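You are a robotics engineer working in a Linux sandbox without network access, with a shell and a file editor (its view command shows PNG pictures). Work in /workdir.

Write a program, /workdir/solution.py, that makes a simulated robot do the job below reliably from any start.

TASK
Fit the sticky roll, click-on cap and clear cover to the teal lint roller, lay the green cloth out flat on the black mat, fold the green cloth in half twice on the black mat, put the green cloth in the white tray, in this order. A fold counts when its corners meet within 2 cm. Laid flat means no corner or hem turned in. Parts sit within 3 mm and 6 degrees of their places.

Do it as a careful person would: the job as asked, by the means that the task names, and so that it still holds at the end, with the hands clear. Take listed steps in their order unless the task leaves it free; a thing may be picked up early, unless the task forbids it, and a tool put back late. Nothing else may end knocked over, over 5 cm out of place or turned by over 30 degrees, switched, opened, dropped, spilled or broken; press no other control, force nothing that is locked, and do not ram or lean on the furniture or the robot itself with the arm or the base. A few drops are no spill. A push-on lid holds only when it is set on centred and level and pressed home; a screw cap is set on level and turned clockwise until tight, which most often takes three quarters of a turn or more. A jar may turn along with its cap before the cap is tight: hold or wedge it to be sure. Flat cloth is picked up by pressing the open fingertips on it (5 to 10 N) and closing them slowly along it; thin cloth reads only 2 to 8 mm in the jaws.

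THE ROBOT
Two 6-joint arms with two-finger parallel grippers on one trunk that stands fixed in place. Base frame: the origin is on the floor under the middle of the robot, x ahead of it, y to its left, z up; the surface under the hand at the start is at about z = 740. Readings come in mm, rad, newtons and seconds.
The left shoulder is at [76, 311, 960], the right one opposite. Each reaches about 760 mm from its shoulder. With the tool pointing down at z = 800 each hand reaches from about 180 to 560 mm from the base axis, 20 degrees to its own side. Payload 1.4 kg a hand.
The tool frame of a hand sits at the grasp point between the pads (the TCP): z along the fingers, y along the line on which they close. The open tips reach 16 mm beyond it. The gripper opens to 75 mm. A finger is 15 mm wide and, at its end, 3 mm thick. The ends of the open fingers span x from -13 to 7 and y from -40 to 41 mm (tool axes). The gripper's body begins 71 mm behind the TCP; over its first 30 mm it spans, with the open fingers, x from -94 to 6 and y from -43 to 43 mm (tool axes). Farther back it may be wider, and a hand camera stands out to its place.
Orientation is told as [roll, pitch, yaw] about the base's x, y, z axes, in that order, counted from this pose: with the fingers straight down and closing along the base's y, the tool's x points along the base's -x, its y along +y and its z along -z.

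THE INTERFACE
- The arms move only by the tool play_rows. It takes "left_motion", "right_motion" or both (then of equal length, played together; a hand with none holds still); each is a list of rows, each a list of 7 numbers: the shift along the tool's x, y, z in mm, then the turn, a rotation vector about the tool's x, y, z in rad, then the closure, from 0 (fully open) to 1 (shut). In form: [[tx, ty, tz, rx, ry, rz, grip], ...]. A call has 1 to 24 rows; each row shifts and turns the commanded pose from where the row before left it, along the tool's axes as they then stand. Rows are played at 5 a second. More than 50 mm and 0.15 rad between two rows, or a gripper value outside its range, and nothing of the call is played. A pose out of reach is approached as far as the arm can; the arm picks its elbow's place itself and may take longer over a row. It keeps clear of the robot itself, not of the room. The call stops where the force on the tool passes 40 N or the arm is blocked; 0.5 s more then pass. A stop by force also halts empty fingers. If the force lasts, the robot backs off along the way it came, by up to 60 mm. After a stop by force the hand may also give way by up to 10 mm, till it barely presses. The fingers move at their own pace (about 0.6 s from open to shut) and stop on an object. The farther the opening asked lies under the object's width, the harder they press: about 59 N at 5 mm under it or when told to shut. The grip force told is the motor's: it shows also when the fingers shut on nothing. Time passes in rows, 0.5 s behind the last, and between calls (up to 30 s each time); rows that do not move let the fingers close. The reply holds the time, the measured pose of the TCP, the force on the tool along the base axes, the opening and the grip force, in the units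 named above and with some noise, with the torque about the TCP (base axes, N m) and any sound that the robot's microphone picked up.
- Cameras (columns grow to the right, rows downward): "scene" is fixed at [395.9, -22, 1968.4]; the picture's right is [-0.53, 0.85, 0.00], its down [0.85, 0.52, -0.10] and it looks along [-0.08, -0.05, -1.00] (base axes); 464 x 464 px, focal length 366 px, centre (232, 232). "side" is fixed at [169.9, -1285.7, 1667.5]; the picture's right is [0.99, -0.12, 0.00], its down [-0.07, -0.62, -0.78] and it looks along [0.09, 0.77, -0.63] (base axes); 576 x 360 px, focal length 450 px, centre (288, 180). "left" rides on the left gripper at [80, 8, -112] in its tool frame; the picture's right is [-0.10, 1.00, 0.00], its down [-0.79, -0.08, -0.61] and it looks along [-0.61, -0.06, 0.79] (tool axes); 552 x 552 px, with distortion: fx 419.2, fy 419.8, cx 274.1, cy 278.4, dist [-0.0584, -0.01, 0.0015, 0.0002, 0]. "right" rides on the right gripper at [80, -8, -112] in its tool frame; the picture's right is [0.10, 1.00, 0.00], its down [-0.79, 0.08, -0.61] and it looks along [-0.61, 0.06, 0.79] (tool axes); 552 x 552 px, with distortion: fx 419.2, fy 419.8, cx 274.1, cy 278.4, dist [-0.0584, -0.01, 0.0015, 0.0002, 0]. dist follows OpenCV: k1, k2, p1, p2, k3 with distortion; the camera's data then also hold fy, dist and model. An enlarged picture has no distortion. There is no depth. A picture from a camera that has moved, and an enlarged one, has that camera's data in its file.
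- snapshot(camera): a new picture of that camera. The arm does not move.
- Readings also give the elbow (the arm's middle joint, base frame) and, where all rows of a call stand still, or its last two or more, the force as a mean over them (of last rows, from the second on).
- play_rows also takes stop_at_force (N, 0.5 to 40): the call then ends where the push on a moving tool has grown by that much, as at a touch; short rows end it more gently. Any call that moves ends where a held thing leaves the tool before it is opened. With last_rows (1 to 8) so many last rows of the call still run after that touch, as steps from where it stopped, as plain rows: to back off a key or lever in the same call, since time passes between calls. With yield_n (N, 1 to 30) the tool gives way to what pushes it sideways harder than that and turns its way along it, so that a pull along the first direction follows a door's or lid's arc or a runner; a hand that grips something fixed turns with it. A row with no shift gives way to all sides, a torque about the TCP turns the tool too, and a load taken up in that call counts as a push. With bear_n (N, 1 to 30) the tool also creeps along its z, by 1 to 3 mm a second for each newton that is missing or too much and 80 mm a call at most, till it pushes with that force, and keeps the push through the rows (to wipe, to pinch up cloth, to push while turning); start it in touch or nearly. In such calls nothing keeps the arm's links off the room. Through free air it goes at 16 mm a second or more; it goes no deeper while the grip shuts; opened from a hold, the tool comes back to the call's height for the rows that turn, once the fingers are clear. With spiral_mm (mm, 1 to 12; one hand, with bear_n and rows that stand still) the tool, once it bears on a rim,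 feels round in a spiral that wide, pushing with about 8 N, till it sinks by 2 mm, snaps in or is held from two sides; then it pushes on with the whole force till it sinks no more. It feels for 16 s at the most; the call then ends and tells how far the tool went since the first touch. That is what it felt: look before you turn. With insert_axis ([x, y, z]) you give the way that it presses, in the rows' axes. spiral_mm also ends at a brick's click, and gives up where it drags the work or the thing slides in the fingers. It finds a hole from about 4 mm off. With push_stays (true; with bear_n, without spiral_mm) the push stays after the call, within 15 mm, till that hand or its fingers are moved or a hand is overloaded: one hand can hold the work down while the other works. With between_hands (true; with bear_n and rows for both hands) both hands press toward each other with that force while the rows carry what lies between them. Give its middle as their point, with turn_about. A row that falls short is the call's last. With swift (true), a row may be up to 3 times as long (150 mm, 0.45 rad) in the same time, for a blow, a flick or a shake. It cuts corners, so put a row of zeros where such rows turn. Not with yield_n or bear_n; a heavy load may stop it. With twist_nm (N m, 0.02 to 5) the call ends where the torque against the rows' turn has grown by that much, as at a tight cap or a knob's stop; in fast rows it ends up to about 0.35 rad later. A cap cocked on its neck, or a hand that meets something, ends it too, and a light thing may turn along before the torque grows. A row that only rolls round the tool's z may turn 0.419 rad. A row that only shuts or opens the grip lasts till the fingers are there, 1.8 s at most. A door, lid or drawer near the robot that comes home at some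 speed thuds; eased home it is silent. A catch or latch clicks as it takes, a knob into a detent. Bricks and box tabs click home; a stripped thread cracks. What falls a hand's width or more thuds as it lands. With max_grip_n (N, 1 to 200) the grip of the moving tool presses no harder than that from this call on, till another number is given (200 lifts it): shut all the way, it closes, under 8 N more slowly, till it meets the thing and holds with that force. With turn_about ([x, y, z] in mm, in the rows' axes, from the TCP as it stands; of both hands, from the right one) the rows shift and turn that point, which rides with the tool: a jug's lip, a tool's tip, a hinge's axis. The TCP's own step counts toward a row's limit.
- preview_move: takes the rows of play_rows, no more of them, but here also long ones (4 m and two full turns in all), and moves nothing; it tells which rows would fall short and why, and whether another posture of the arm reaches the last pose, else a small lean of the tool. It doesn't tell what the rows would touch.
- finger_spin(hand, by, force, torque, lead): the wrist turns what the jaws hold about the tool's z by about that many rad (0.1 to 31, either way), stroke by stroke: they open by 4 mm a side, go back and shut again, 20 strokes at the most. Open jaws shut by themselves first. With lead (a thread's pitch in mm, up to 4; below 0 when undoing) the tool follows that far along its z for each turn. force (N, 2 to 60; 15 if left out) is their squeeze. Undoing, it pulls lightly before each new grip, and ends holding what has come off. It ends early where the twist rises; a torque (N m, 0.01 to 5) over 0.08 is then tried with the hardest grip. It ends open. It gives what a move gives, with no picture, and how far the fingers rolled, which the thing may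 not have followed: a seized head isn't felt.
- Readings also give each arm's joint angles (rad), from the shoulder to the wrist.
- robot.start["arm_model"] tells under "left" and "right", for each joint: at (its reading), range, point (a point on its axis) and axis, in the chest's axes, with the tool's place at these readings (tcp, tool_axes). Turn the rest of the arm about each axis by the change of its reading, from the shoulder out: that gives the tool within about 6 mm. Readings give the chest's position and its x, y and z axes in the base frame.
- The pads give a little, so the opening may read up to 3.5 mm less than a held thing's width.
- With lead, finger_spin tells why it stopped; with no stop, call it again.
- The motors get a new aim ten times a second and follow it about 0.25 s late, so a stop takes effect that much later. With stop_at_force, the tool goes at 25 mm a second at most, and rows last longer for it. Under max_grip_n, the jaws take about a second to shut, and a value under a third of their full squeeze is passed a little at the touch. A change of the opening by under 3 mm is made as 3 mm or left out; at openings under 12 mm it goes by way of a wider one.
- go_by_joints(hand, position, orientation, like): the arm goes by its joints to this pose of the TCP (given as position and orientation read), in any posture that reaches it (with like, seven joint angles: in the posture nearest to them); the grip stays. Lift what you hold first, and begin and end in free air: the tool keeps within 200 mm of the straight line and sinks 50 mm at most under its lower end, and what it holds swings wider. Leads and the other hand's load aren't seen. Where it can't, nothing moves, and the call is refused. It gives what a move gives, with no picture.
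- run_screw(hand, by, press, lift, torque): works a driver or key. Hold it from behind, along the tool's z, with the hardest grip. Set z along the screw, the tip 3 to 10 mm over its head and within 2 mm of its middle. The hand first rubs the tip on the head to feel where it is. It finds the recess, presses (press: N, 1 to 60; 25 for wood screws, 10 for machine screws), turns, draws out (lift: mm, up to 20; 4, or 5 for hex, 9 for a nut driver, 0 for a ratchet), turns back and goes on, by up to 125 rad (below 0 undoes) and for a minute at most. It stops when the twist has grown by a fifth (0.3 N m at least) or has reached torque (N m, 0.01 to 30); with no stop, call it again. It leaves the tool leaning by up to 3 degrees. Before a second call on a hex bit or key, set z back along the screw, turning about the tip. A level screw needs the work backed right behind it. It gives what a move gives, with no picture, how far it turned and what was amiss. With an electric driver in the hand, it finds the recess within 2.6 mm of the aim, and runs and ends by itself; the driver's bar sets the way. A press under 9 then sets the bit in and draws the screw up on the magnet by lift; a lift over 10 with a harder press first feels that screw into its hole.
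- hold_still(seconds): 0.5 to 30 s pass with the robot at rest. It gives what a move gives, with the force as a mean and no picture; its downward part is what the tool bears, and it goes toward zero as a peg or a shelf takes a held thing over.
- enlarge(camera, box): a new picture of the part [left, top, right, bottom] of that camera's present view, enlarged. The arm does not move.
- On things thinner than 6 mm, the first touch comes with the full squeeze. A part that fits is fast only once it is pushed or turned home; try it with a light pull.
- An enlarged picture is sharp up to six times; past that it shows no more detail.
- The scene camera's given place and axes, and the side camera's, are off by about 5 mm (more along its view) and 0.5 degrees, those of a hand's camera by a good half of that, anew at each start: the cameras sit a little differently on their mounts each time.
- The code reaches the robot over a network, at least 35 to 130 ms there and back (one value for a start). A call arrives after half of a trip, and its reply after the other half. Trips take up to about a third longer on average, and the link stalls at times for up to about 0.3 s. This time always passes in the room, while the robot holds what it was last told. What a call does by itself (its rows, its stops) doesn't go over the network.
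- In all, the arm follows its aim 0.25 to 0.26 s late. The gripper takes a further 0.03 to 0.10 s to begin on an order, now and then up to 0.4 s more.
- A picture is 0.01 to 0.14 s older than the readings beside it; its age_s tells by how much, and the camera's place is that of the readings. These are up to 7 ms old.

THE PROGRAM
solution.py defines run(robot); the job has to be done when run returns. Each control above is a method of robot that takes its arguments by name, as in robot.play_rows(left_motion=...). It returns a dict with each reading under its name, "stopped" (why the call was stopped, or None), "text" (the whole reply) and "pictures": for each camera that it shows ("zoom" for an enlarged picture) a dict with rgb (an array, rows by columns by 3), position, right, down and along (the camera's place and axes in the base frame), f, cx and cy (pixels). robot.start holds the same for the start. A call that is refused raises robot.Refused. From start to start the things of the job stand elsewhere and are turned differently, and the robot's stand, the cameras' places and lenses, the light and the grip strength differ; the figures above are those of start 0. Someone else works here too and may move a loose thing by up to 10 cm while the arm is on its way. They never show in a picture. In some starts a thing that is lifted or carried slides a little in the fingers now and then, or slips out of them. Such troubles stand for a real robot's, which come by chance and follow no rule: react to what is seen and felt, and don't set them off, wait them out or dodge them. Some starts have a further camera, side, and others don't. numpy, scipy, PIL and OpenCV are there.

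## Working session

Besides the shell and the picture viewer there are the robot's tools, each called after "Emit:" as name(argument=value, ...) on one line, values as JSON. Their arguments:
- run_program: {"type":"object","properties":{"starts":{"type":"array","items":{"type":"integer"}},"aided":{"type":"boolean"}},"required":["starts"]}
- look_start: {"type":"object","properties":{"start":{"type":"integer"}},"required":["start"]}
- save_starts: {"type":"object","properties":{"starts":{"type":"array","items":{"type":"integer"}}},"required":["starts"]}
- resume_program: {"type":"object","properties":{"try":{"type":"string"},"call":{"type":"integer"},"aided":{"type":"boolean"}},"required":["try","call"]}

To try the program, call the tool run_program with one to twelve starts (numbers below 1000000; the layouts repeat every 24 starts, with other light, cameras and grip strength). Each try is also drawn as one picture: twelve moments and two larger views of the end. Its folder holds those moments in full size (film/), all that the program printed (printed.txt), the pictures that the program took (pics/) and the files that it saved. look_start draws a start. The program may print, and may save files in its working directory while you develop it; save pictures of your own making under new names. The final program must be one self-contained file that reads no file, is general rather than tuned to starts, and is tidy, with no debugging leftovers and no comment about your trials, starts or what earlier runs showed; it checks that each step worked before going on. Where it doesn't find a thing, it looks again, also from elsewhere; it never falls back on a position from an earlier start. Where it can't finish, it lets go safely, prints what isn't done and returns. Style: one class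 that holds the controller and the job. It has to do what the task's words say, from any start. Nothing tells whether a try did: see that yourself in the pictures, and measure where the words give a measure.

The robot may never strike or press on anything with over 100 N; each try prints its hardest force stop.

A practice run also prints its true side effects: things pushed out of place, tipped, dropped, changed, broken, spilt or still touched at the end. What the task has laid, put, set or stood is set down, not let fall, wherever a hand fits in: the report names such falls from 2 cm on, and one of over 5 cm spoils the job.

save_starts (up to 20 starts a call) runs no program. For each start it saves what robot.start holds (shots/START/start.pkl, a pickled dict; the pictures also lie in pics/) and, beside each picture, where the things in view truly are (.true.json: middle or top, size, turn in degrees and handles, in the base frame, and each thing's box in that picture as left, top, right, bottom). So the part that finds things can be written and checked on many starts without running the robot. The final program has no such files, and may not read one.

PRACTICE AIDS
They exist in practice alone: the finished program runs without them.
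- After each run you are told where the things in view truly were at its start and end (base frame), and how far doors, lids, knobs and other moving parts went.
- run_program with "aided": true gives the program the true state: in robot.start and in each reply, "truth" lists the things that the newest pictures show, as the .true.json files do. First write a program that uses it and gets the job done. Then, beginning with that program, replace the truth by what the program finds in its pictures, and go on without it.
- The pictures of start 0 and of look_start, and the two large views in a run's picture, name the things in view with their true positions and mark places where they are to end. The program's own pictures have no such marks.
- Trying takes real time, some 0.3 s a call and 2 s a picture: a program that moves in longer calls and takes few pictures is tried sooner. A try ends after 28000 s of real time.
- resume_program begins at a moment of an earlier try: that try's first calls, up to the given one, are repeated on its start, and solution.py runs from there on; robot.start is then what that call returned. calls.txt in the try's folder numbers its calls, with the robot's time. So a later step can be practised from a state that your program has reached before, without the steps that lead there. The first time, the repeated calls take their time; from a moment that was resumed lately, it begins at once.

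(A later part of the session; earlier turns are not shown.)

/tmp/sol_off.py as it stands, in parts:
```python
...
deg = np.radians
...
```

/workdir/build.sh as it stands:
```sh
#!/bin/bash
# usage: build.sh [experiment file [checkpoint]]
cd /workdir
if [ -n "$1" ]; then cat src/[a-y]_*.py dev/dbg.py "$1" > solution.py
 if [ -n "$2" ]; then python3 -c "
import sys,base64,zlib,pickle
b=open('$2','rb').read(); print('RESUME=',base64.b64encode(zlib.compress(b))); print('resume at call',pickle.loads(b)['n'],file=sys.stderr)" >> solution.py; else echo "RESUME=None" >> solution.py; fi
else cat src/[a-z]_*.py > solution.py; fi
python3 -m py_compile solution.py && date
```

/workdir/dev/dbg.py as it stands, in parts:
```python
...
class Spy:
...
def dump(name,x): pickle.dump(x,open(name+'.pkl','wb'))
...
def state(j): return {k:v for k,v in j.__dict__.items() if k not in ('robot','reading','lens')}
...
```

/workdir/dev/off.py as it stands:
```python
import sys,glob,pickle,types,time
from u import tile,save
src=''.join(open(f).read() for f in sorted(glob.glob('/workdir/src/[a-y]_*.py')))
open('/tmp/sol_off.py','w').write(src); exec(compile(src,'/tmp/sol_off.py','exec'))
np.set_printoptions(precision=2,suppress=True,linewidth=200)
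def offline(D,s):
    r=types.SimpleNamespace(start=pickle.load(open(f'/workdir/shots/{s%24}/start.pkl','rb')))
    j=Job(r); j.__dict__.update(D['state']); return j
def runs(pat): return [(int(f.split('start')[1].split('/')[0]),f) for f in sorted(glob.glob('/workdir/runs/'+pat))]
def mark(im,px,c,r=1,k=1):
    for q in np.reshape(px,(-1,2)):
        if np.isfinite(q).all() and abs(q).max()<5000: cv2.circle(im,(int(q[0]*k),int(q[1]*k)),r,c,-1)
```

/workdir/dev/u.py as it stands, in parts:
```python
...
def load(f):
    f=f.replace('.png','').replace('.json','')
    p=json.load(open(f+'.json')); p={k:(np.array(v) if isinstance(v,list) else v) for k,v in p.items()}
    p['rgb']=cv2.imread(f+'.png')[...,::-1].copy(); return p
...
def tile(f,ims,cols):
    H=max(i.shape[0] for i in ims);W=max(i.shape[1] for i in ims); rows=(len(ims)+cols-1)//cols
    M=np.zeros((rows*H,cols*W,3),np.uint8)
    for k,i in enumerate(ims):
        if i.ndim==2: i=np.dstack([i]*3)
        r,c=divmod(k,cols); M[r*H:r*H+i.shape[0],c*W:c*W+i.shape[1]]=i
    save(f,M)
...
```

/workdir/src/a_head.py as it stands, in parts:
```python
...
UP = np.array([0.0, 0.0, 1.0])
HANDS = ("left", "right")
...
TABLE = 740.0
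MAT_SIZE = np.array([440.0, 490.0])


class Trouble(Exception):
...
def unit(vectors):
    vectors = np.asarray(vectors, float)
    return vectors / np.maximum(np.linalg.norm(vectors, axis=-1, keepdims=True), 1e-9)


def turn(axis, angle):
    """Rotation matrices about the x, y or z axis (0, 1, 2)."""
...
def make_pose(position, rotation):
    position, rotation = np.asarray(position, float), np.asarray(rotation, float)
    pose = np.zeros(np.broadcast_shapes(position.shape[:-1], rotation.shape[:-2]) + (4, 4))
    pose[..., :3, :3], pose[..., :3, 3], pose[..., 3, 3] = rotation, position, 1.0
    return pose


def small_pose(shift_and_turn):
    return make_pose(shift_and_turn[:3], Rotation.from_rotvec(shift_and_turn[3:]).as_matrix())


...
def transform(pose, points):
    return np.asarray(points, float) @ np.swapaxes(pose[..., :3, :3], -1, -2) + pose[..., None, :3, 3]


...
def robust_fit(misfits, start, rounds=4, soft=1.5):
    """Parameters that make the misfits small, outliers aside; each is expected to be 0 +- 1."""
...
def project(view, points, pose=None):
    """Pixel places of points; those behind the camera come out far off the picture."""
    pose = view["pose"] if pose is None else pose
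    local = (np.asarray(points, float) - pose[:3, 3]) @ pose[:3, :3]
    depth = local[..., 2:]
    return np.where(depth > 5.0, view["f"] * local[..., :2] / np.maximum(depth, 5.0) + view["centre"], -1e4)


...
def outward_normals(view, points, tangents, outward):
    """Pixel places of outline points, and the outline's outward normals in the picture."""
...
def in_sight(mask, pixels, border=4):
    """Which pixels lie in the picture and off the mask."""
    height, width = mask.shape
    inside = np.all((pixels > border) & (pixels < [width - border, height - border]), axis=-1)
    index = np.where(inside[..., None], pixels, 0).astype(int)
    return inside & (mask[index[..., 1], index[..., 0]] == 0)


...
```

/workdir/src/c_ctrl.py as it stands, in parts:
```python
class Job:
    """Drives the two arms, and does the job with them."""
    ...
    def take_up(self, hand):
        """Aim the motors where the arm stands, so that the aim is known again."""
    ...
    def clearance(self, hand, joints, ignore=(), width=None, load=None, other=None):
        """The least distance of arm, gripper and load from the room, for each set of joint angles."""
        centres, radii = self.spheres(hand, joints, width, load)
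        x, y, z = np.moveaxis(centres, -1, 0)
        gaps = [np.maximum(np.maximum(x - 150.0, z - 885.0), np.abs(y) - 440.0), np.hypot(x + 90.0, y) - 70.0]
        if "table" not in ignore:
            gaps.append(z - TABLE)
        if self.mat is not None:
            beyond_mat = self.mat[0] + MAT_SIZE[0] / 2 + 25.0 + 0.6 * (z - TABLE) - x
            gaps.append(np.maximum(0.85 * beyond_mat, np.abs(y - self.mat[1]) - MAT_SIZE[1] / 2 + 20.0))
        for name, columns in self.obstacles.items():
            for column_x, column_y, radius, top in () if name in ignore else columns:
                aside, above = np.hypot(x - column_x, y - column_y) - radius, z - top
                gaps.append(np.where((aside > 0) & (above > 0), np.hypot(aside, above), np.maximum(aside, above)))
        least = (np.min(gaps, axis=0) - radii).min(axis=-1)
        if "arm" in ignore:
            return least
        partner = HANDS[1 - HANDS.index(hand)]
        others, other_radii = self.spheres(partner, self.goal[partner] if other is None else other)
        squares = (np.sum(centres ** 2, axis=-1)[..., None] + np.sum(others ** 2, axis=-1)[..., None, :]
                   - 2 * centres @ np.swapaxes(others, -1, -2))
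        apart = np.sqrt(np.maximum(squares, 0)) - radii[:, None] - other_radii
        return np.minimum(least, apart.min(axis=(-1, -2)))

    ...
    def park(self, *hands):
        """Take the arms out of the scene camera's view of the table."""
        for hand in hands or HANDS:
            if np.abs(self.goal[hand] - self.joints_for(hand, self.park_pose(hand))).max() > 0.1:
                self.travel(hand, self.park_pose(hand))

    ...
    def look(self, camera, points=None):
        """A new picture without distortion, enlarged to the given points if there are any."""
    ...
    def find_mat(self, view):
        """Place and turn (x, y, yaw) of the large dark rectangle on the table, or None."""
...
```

View /workdir/dev/t.png

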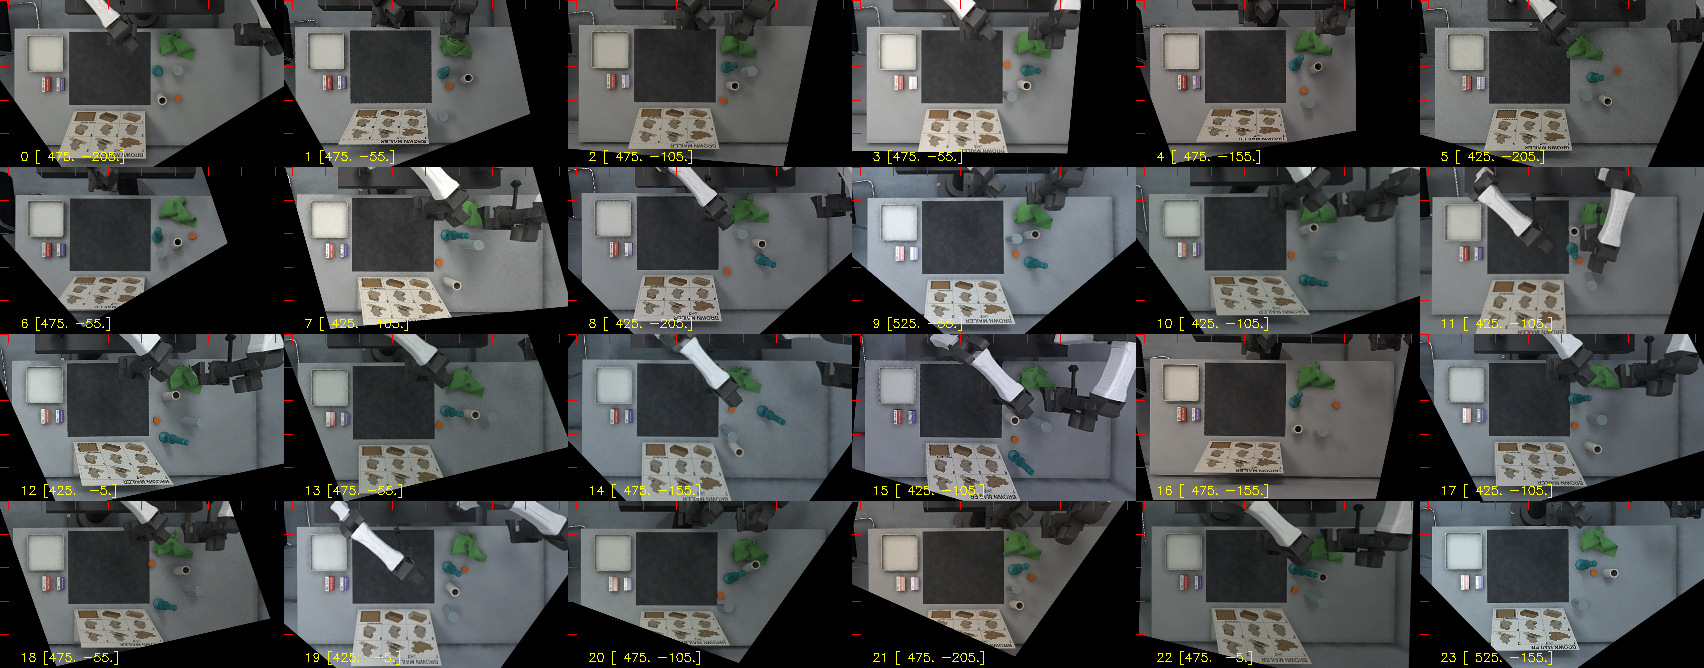

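```bash
cd /workdir && cat > src/b_parts.py <<'EOF'
# ---------------------------------------------------------------- round parts

# Profiles from foot to top as (radius, height, whether the ring there shows as an edge).
PROFILES = {
    "roller": np.array([(0, 0, 0), (34, 0, 0), (34, 6, 1), (14, 14, 0), (11, 30, 0), (13, 62, 0), (27.5, 66, 0),
                        (27.5, 73, 1), (26.5, 74, 0), (17, 74, 0), (17, 171, 1), (14, 174, 1), (8, 174, 0),
                        (8, 182.3, 1), (6.8, 183.5, 0), (0, 183.5, 0)]),
    "roll": np.array([(0, 0, 0), (24, 0, 1), (24, 100, 1), (18, 100, 1), (0, 100, 0)], float),
    "cap": np.array([(0, 0, 0), (21, 0, 1), (21, 11.5, 0), (19.5, 13, 0), (0, 13, 0)]),
    "cover": np.array([(0, 0, 0), (27.5, 0, 1), (27.5, 119, 1), (26.5, 120, 0), (0, 120, 0)])}
SEATS = {"roll": 74.0, "cap": 175.0, "cover": 74.0}  # height of each part's foot on the roller


def part_height(name):
    return PROFILES[name][-1, 1]


def part_radius(name):
    return PROFILES[name][:, 0].max()


def standing(place, height=0.0):
    """The pose of an upright part whose foot is so high over the table."""
    return make_pose([place[0], place[1], TABLE + height], np.eye(3))


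def body_outline(profile, eye):
    """Points and tangents of the edges of a round body that face an eye, in the body's frame."""
    radii, heights, shows = profile.T
    widening, rise = np.diff(radii), np.diff(heights)
    distance, bearing = np.hypot(eye[0], eye[1]), np.arctan2(eye[1], eye[0])
    points, tangents = [], []
    for i in range(1, len(profile) - 1):
        angles = np.linspace(-np.pi, np.pi, int(2.5 * radii[i]), endpoint=False)
        below, above = (rise[k] * (distance * np.cos(angles) - radii[i]) > widening[k] * (eye[2] - heights[i])
                        for k in (i - 1, i))
        angles = angles[(below != above) | (below & (shows[i] > 0))] + bearing
        flat = np.column_stack([np.cos(angles), np.sin(angles), 0 * angles])
        points.append(radii[i] * flat + heights[i] * UP)
        tangents.append(np.cross(UP, flat))
        if rise[i] > 5.0 and widening[i] == 0 and distance > radii[i]:
            levels = np.arange(heights[i] + 1.5, heights[i + 1], 2.5)
            for angle in bearing + np.arccos(radii[i] / distance) * np.array([-1, 1]):
                points.append(radii[i] * np.array([np.cos(angle), np.sin(angle), 0]) + np.outer(levels, UP))
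                tangents.append(np.tile(UP, (len(levels), 1)))
    return np.vstack(points), np.vstack(tangents)


def hidden(points, eye, name, pose):
    """Which points a part hides from an eye."""
    lengths = np.arange(3.0, 220.0, 3.0)[:, None, None]
    probes = transform(np.linalg.inv(pose), points + lengths * unit(eye - points))
    radii = np.interp(probes[..., 2], PROFILES[name][:, 1], PROFILES[name][:, 0], left=0, right=0)
    return np.any(np.hypot(probes[..., 0], probes[..., 1]) < radii - 0.3, axis=0)


def seen_outline(view, group, pose, blockers=()):
    """The visible edges of parts stacked as [(name, height)], in the frame of the group."""
    eye = transform(np.linalg.inv(pose), [view["pose"][:3, 3]])[0]
    solids = [(name, make_pose(height * UP, np.eye(3))) for name, height in group]
    outlines = [body_outline(PROFILES[name], eye - height * UP) for name, height in group]
    points = np.vstack([outline[0] + height * UP for outline, (_, height) in zip(outlines, group)])
    tangents = np.vstack([outline[1] for outline in outlines])
    seen = in_sight(view["mask"], project(view, transform(pose, points)), 8)
    for name, place in solids + [(name, np.linalg.inv(pose) @ place) for name, place in blockers]:
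        if name != "cover":
            seen &= ~hidden(points, eye, name, place)
    return points[seen], tangents[seen]


def edge_normals(view, pose, points, tangents):
    return outward_normals(view, transform(pose, points), tangents @ pose[:3, :3].T, np.zeros(3))


def lookup(image, pixels):
    pixels = (pixels - 0.5).astype(np.float32)
    return cv2.remap(image, pixels[..., 0], pixels[..., 1], cv2.INTER_LINEAR, borderMode=cv2.BORDER_REPLICATE)


def edge_field(view, blur):
    """For each pixel how clearly an edge runs through it, as cosine and sine of twice its direction."""
    smooth = np.log(cv2.GaussianBlur(view["rgb"].astype(np.float32), (0, 0), 1.3) + 12.0)
    down, across = np.gradient(smooth, axis=(0, 1))
    strength = np.sum(across ** 2 + down ** 2, axis=2, keepdims=True) + 0.012 ** 2
    field = np.dstack([np.sum(across ** 2 - down ** 2, axis=2), np.sum(2 * across * down, axis=2)]) / strength
    return cv2.GaussianBlur(field, (0, 0), blur)


def best_match(view, outline, pose, candidates, blur):
    """Of several poses near a given one, that whose outline follows the picture's edges best."""
    points, tangents = (part[::max(1, len(part) // 120)] for part in outline)
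    x, y = edge_normals(view, pose, points, tangents)[1].T
    field = lookup(edge_field(view, blur), project(view, transform(candidates, points)))
    return candidates[np.sum(field * np.column_stack([x * x - y * y, 2 * x * y]), axis=(1, 2)).argmax()]


def nearest_edges(image, pixels, normals, reach):
    """The clear change of colour that is nearest to each pixel along its normal, and whether there is one."""
    steps = np.arange(-reach - 1.5, reach + 1.75, 0.5)
    sideways = normals[:, None, ::-1] * [1, -1]
    profile = np.mean([lookup(image, pixels[:, None] + steps[:, None] * normals[:, None] + offset * sideways)
                       for offset in (-2, 0, 2)], axis=0)
    slope = np.linalg.norm(profile[:, 4:] - profile[:, :-4], axis=2) / (profile.mean(axis=(1, 2))[:, None] + 20.0)
    before, top, after = slope[:, :-2], slope[:, 1:-1], slope[:, 2:]
    worth = np.where((top >= before) & (top > after), top / (top + 0.15) * np.exp(-(steps[3:-3] / reach) ** 2), 0.0)
    at = np.arange(len(pixels)), worth.argmax(axis=1)
    fine = (before[at] - after[at]) / (2 * np.minimum(before[at] - 2 * top[at] + after[at], -1e-9))
    return pixels + (steps[3:-3][at[1]] + 0.5 * fine)[:, None] * normals, (worth[at] > 0) & (top[at] > 0.03)


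def fit_body(view, group, pose, spread, search=(), pivot=0.0, blockers=()):
    """The pose of stacked parts that fits the picture's edges, and the share of their outline that is found.

    `spread` tells how far the given pose may be off in each shift and turn about a point of the axis;
    `search` lists (index into these six, values) to be tried first.
    """
    lift = make_pose(pivot * UP, np.eye(3))
    outline = seen_outline(view, group, pose, blockers)
    if len(outline[0]) < 25:
        return pose, 0.0
    scale = view["f"] / np.linalg.norm(transform(pose, outline[0]).mean(axis=0) - view["pose"][:3, 3])
    if search:
        grids = np.meshgrid(*[values for _, values in search])
        changes = np.zeros((grids[0].size, 6))
        changes[:, [index for index, _ in search]] = np.column_stack([grid.ravel() for grid in grids])
        candidates = pose @ lift @ small_pose(changes) @ np.linalg.inv(lift)
        pose = best_match(view, outline, pose, candidates, max(1.0, 0.5 * scale))
    image, start, scaled = cv2.GaussianBlur(view["rgb"].astype(np.float32), (0, 0), 0.8), pose @ lift, np.zeros(6)

    def moved(values):
        return start @ small_pose(values * spread) @ np.linalg.inv(lift)

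    def misfits(values):
        return np.sum((project(view, transform(moved(values), points)) - places) * normals, axis=1) * found

    for reach in (2.0, 1.2, 0.8):
        points, tangents = seen_outline(view, group, moved(scaled), blockers)
        if len(points) < 25:
            return pose, 0.0
        pixels, normals = edge_normals(view, moved(scaled), points, tangents)
        places, found = nearest_edges(image, pixels, normals, max(3, round(reach * scale)))
        noise = max(1.0, 0.6 * reach * scale)
        scaled = robust_fit(lambda values: misfits(values) / noise, scaled, rounds=2, soft=0.6)
    return moved(scaled), np.mean(found & (np.abs(misfits(scaled)) < max(0.8, 0.4 * scale)))


EOF
python3 - <<'EOF'
a=open('/workdir/src/a_head.py').read()
a=a.replace("return make_pose(shift_and_turn[:3], Rotation.from_rotvec(shift_and_turn[3:]).as_matrix())","return make_pose(shift_and_turn[..., :3], Rotation.from_rotvec(shift_and_turn[..., 3:]).as_matrix())")
open('/workdir/src/a_head.py','w').write(a)
EOF
cat >> dev/off.py <<'EOF'
NAMES={'roller':'teal lint roller','roll':'sticky roll','cap':'click-on cap','cover':'clear cover'}
def tomine(j,T,p):
    m=np.array(T['black mat']['top']); return (np.array(p)-m)@turn(2,j.mat[2]).T+[j.mat[0],j.mat[1],740]
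def overlay(v,items,k=1,gain=1.4):
    im=cv2.resize(np.clip(v['rgb']*gain,0,255).astype(np.uint8),None,fx=k,fy=k)
    for g,p,*b in items: mark(im,project(v,transform(p,seen_outline(v,g,p,*b)[0])),(255,0,0),1,k)
    return im if v['camera']=='scene' else im[::-1,::-1].copy()
EOF
cat > dev/x.py <<'EOF'
from off import *
ims=[]; G=np.arange(-12,12.1,1.5)
for s,f in runs('011_*/data.pkl'):
    D=pickle.load(open(f,'rb')); j=offline(D,s)
    for v in D['v']:
        t=v['tag']; T=v['truth']; n=t.split()[0]
        if t in('side','side top','roll over','cap over','roll done','cap done','roll done side','cap done side','cover over'): n2='roller'; g=[('roller',0)]+[('roll',74.)]*(t.startswith(('cap','cover','roll done')))+[('cap',175.)]*(t.startswith(('cover','cap done')))
        elif t.endswith('pre'): n2=n; g=[(n,0)]
        else: continue
        c=tomine(j,T,T[NAMES[n2]]['centre']); t0=time.time()
        p,sh=fit_body(v,g,standing(c+[3,-4,0]),np.array([5,5,1.5,.003,.003,0]),[(0,G),(1,G)])
        print(s,t,p[:3,3]-[c[0],c[1],740],round(sh,2),round(time.time()-t0,2))
        if s==0: ims.append(overlay(v,[(g,p)]))
tile('dev/t.png',[cv2.resize(i,(470,470),interpolation=cv2.INTER_AREA) for i in ims],4)
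EOF
python3 dev/x.py
```

```text
0 side [ 1.69  2.79 -0.78] 0.78 0.16
0 side top [ 0.64  1.67 -0.03] 0.96 0.14
0 roll pre [-0.3   0.32 -0.25] 0.85 0.1
0 roll over [-1.18 -0.76  0.16] 0.49 0.1
0 roll done [-0.44 -1.11 -0.63] 0.76 0.12
0 roll done side [ 0.83  1.26 -0.24] 0.67 0.11
0 cap pre [-0.33 -0.61 -1.44] 1.0 0.07
0 cap over [-1.16 -0.7   0.01] 0.84 0.13
0 cap done [-0.81  0.96 -0.13] 0.91 0.16
0 cap done side [ 2.83  1.51 -0.85] 0.59 0.21
0 cover pre [-0.87  1.3  -1.17] 0.74 0.09
0 cover over [-2.28 -1.06  0.47] 0.85 0.13
1 side [ 1.67  1.97 -0.25] 0.74 0.14
1 side top [1.13 1.31 0.33] 0.97 0.13
1 roll pre [0.31 0.74 0.27] 0.75 0.12
1 roll over [-0.06  0.53 -0.84] 0.6 0.13
1 roll done [ 0.78 -0.62  0.26] 0.73 0.17
1 roll done side [-0.62  1.53  0.34] 0.77 0.17
```

View /workdir/dev/t.png

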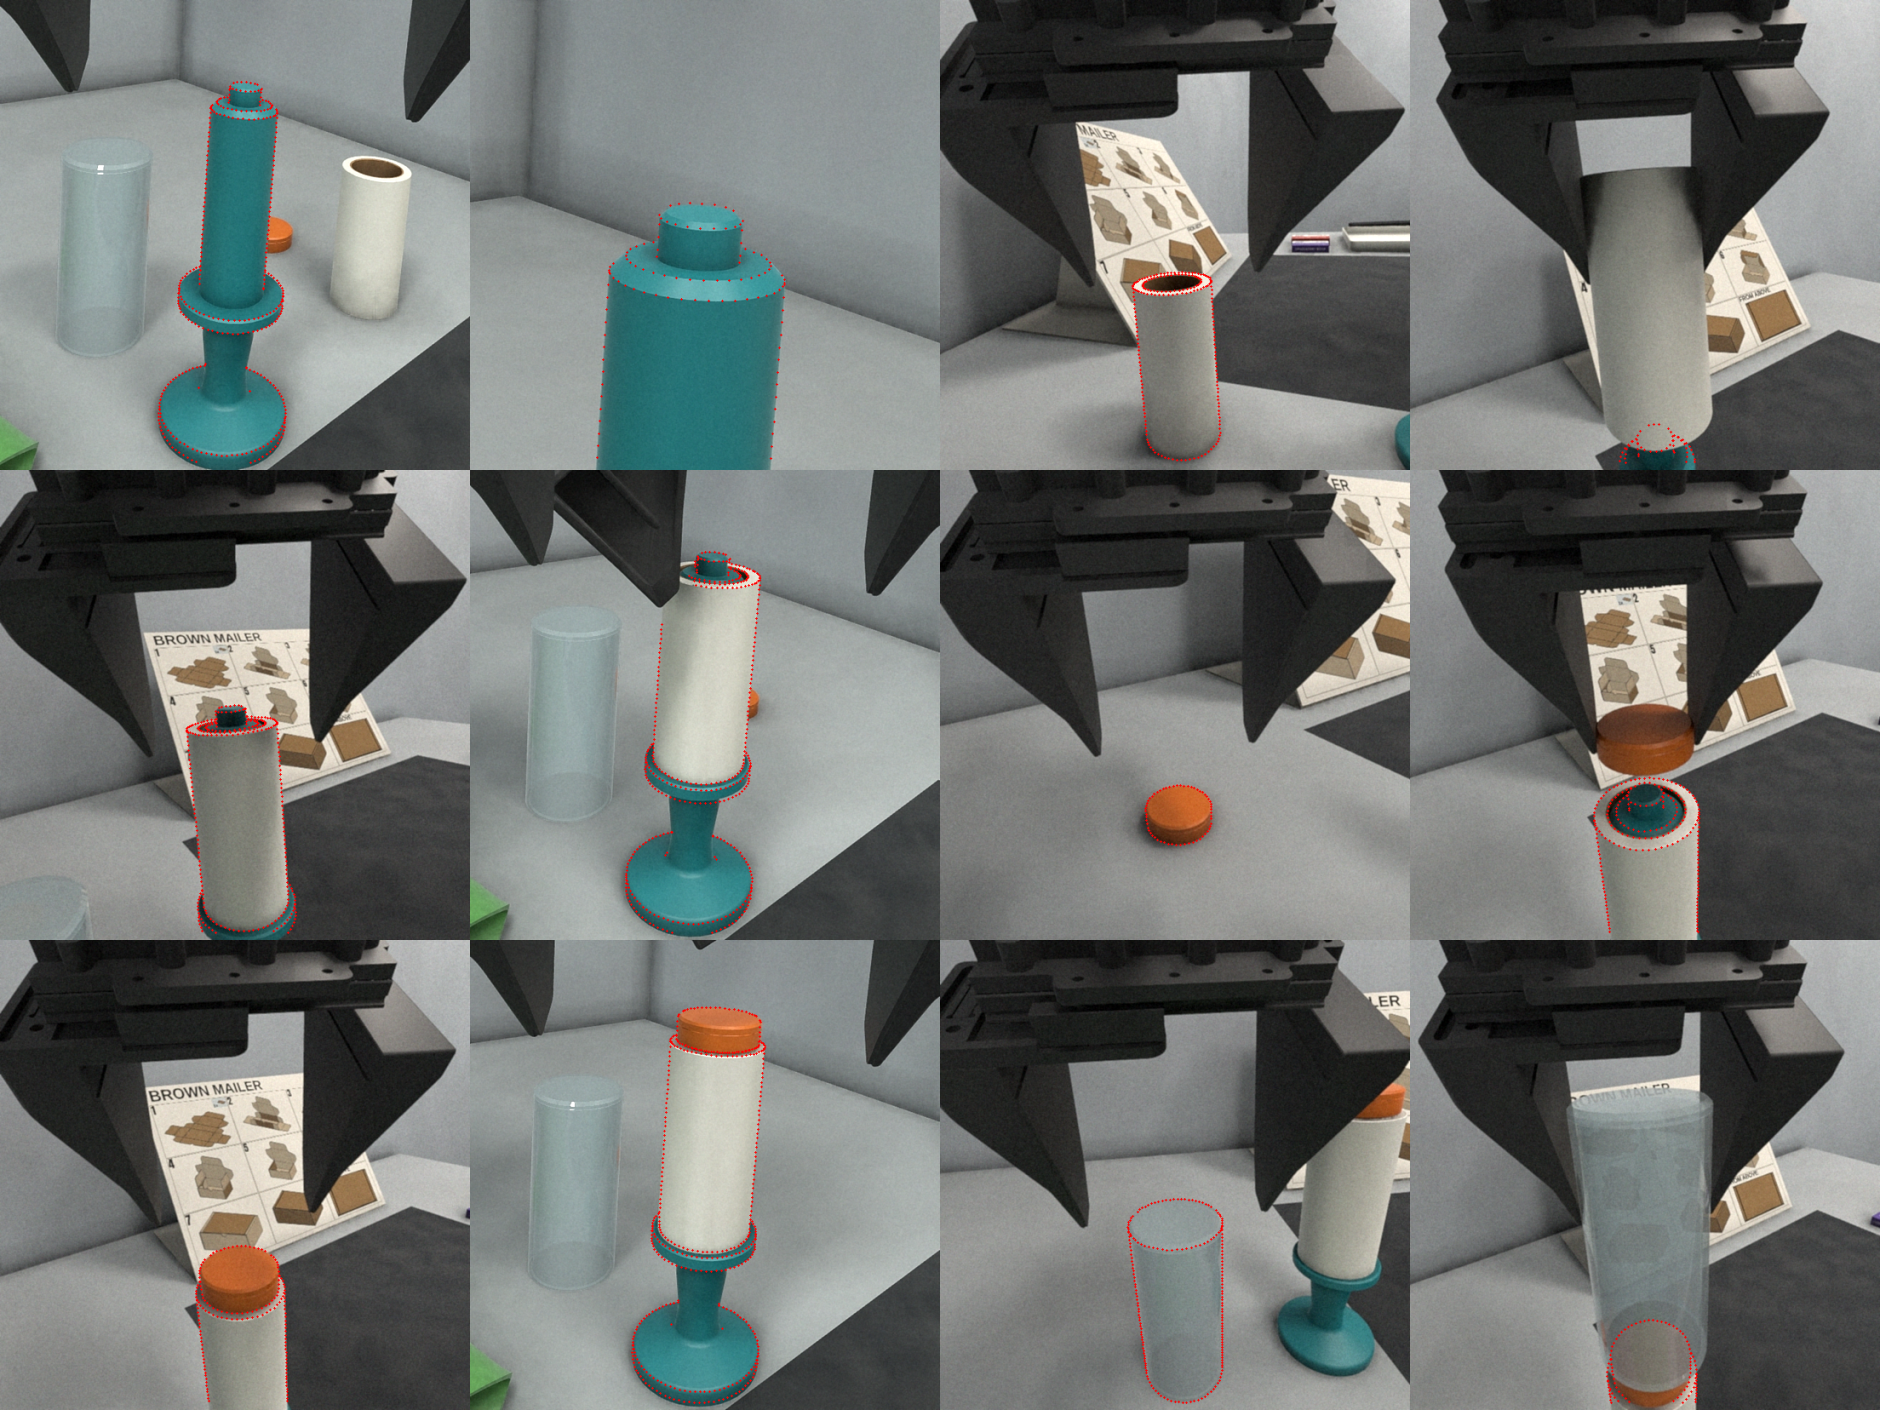

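```bash
cd /workdir && cat > dev/x.py <<'EOF'
from off import *
import collections
G=np.arange(-12,12.1,1.5); acc=collections.defaultdict(list); ims=[]
def resid(v,g,p):
    pts,tg=seen_outline(v,g,p); px,n=outward_normals(v,transform(p,pts),tg@p[:3,:3].T,unit(pts*[1,1,0])@p[:3,:3].T); sc=v['f']/np.linalg.norm(transform(p,pts)-v['pose'][:3,3],axis=1)
    pl,fo=nearest_edges(cv2.GaussianBlur(v['rgb'].astype(np.float32),(0,0),.8),px,n,int(max(4,2*sc.mean())))
    r=np.sum((pl-px)*n,1); Jr=np.sum((project(v,transform(p,pts+unit(pts*[1,1,0])))-px)*n,1); Jz=np.sum((project(v,transform(p,pts+UP))-px)*n,1)
    for q,t,a,b,c,f,s in zip(pts,tg,r,Jr,Jz,fo,sc):
        if f: acc[(round(np.hypot(*q[:2]),1),'side' if t[2]>.5 else round(q[2],1))].append((a/s,b/s,c/s))
for s,f in runs('01[01]_*/data.pkl'):
    D=pickle.load(open(f,'rb')); j=offline(D,s)
    for v in D['v']:
        t=v['tag']; T=v['truth']; n=t.split()[0]
        if t in('side','side top','roll done','cap done','roll done side','cap done side','roll done top','cap done top'): n2='roller'; g=[('roller',0)]+[('roll',74.)]*(t.startswith(('cap','cover','roll done')))+[('cap',175.)]*(t.startswith(('cover','cap done')))
        elif t.endswith('pre'): n2=n; g=[(n,0)]
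        elif t.endswith((' over',' gripped')):
            tool=v['tool']; gz={'roll':70,'cap':7,'cover':85}[n]; yaw=np.arctan2(-tool[0,1],tool[1,1]); p0=make_pose(tool[:3,3]+tool[:3,:3]@[-2,0,8*(n=='cap')]-UP*gz,turn(2,yaw))
            v['mask']=v['mask']*0; p,sh=fit_body(v,[(n,0)],p0,np.array([3,1,3,deg(1),deg(3),0]),[(0,G),(2,G),(4,deg(G))],pivot=gz)
            print(s,t,(np.linalg.inv(p0)@p)[:3,3]+(np.linalg.inv(p0)@p)[:3,2]*gz-UP*gz,np.degrees(p[:2,2]),round(sh,2),p[:3,3]-tomine(j,T,T[NAMES[n]]['centre'])+p[:3,2]*part_height(n)/2)
            if s==0: ims.append(overlay(v,[([(n,0)],p)]))
            continue
        else: continue
        c=tomine(j,T,T[NAMES[n2]]['centre'])
        p,sh=fit_body(v,g,standing(c),np.array([5,5,1.5,.003,.003,0]),[(0,G),(1,G)]); resid(v,g,p)
for k in sorted(acc,key=str):
    A=np.array(acc[k]); x=robust_fit(lambda x:(A[:,1:]@x*3-A[:,0])/.3,[0,0],soft=.6)*3; print(k,len(A),x,np.median(abs(A[:,1:]@x-A[:,0])).round(2))
tile('dev/t.png',[cv2.resize(i,(470,470),interpolation=cv2.INTER_AREA) for i in ims],3)
EOF
python3 dev/x.py
```

```text
0 roll gripped [ 3.09 -0.47 -0.12] [0.12 0.43] 0.78 [ 2.91 -6.16  0.35]
0 roll over [ 1.61 -0.25 -1.45] [ 3.79 -2.49] 0.66 [ 1.53 -1.55 -0.47]
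0 cap gripped [-1.16 -0.17 -3.12] [ 0.09 -0.12] 1.0 [ 0.08 -1.14 -0.92]
0 cap over [-0.89 -0.17 -3.22] [ 0.24 -0.18] 0.98 [-0.48 -0.49  0.4 ]
0 cover gripped [ 1.77 -0.28 -0.09] [-1.3  -0.01] 0.84 [ 2.58 -0.12 -1.35]
0 cover over [ 1.62 -0.29 -0.07] [-0.77  0.56] 0.86 [ 0.36 -2.82 -0.4 ]
1 roll gripped [ 5.8  -0.42 -1.2 ] [-0.63  0.01] 0.76 [ 6.46  0.57 -1.35]
1 roll over [ 6.31 -0.43 -1.41] [-0.29  0.24] 0.75 [ 3.85 -0.67 -0.92]
(np.float64(11.0), np.float64(30.0)) 10 [ 0.24 -0.05] 0.14
(np.float64(14.0), np.float64(14.0)) 17 [-0.44  0.26] 0.36
(np.float64(14.0), np.float64(174.0)) 315 [0.05 0.12] 0.15
(np.float64(17.0), 'side') 422 [0.06 0.  ] 0.04
(np.float64(17.0), np.float64(171.0)) 182 [0.06 0.05] 0.04
(np.float64(17.0), np.float64(74.0)) 12 [0.34 0.84] 0.11
(np.float64(18.0), np.float64(100.0)) 90 [0.18 0.18] 0.1
(np.float64(18.0), np.float64(174.0)) 181 [0.29 0.11] 0.12
(np.float64(19.5), np.float64(13.0)) 13 [ 0.34 -0.28] 0.03
(np.float64(19.5), np.float64(188.0)) 57 [-0.1  -0.02] 0.13
(np.float64(21.0), 'side') 32 [-0.01 -0.  ] 0.45
(np.float64(21.0), np.float64(0.0)) 23 [-0.11 -0.12] 0.05
(np.float64(21.0), np.float64(11.5)) 16 [-0.1   0.03] 0.06
(np.float64(21.0), np.float64(175.0)) 70 [-0.46 -0.5 ] 0.16
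(np.float64(21.0), np.float64(186.5)) 20 [-0.08 -0.13] 0.23
(np.float64(24.0), 'side') 665 [ 0.05 -0.  ] 0.08
(np.float64(24.0), np.float64(0.0)) 54 [-0.41 -0.44] 0.66
(np.float64(24.0), np.float64(100.0)) 120 [-0.01 -0.09] 0.16
(np.float64(24.0), np.float64(174.0)) 354 [-0.03 -0.04] 0.13
(np.float64(24.0), np.float64(74.0)) 141 [0.04 0.07] 0.1
(np.float64(26.5), np.float64(120.0)) 21 [-0.36  0.44] 0.11
(np.float64(26.5), np.float64(74.0)) 32 [ 0.54 -1.74] 0.18
(np.float64(27.5), 'side') 144 [ 0.05 -0.  ] 0.17
(np.float64(27.5), np.float64(0.0)) 31 [0.1  0.32] 0.19
(np.float64(27.5), np.float64(119.0)) 40 [-0.09 -0.32] 0.09
(np.float64(27.5), np.float64(66.0)) 233 [-0.07  0.22] 0.33
(np.float64(27.5), np.float64(73.0)) 370 [-0.18 -0.21] 0.31
(np.float64(34.0), 'side') 23 [-0.  0.] 0.16
(np.float64(34.0), np.float64(0.0)) 158 [-0.11 -1.2 ] 0.5
(np.float64(34.0), np.float64(6.0)) 398 [-0.11  0.11] 0.25
(np.float64(6.8), np.float64(183.5)) 86 [ 0.2  -0.29] 0.07
(np.float64(8.0), 'side') 72 [-0.05  0.  ] 0.09
(np.float64(8.0), np.float64(174.0)) 24 [-0.21  0.55] 0.1
(np.float64(8.0), np.float64(182.3)) 126 [-0.15 -0.31] 0.11
```

View /workdir/dev/t.png

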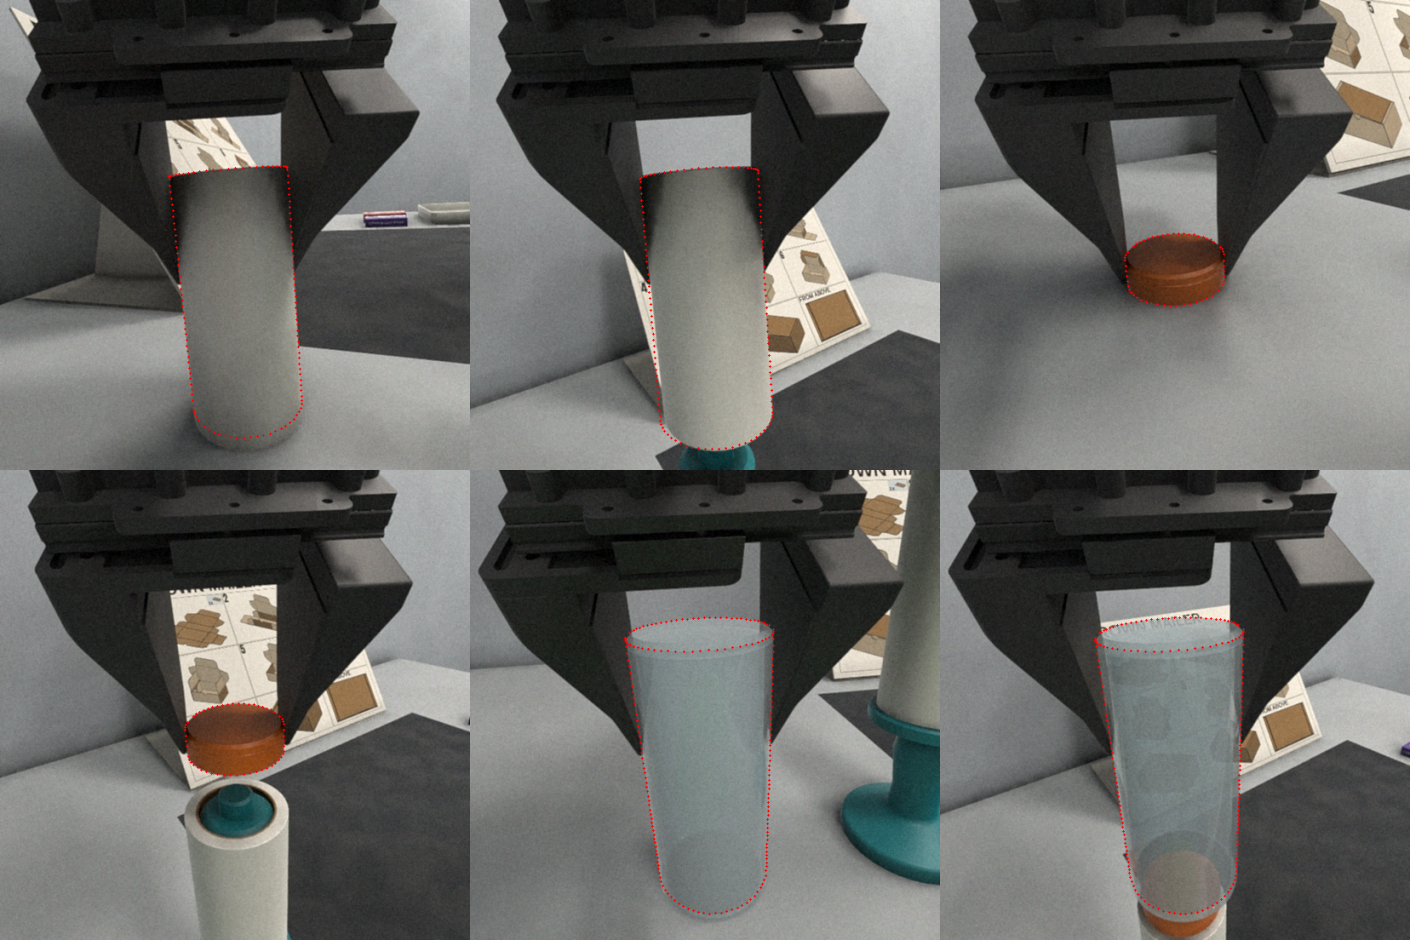

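```bash
cd /workdir && python3 - <<'EOF'
c=open('src/c_ctrl.py').read()
c=c.replace("gaps = [np.maximum(np.maximum(x - 150.0, z - 885.0), np.abs(y) - 440.0), np.hypot(x + 90.0, y) - 70.0]","gaps = [np.maximum(np.maximum(x - 165.0, z - 895.0), np.abs(y) - 440.0), np.hypot(x + 90.0, y) - 70.0]")
c=c.replace("""            gaps.append(np.maximum(0.85 * beyond_mat, np.abs(y - self.mat[1]) - MAT_SIZE[1] / 2 + 20.0))
""","""            gaps.append(np.maximum(0.85 * beyond_mat, np.abs(y - self.mat[1]) - MAT_SIZE[1] / 2 + 20.0))
            gaps += [self.mat[0] + TABLE_HIGH[0] + 40.0 - x, self.mat[1] + TABLE_HIGH[1] + 40.0 - y]
""")
open('src/c_ctrl.py','w').write(c)
a=open('src/a_head.py').read()
a=a.replace("MAT_SIZE = np.array([440.0, 490.0])\n","MAT_SIZE = np.array([440.0, 490.0])\nTABLE_LOW, TABLE_HIGH = np.array([-240.0, -560.0]), np.array([450.0, 900.0])  # from the mat's middle\n")
open('src/a_head.py','w').write(a)
EOF
cat > dev/exp_zone.py <<'EOF'
def run(robot):
    j=Job(Spy(robot)); D={}
    j.obstacles={'all':[(550,0,900,935)]}
    for h in HANDS: j.take_up(h)
    j.park()
    v=j.look('scene'); D['scene']=v; j.mat=j.find_mat(v)
    D['zone']=j.look('scene',[[j.mat[0]+x,j.mat[1]+y,z] for x in (-230,400) for y in (170,760) for z in (740,900)])
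    D['cloth']=j.look('scene',[[j.mat[0]+x,j.mat[1]+y,740] for x in (-270,10) for y in (240,520)])
    D['state']=state(j); D['truth']=j.robot.T; dump('data',D)
EOF
./build.sh dev/exp_zone.py
```

```text
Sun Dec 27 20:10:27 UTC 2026
```

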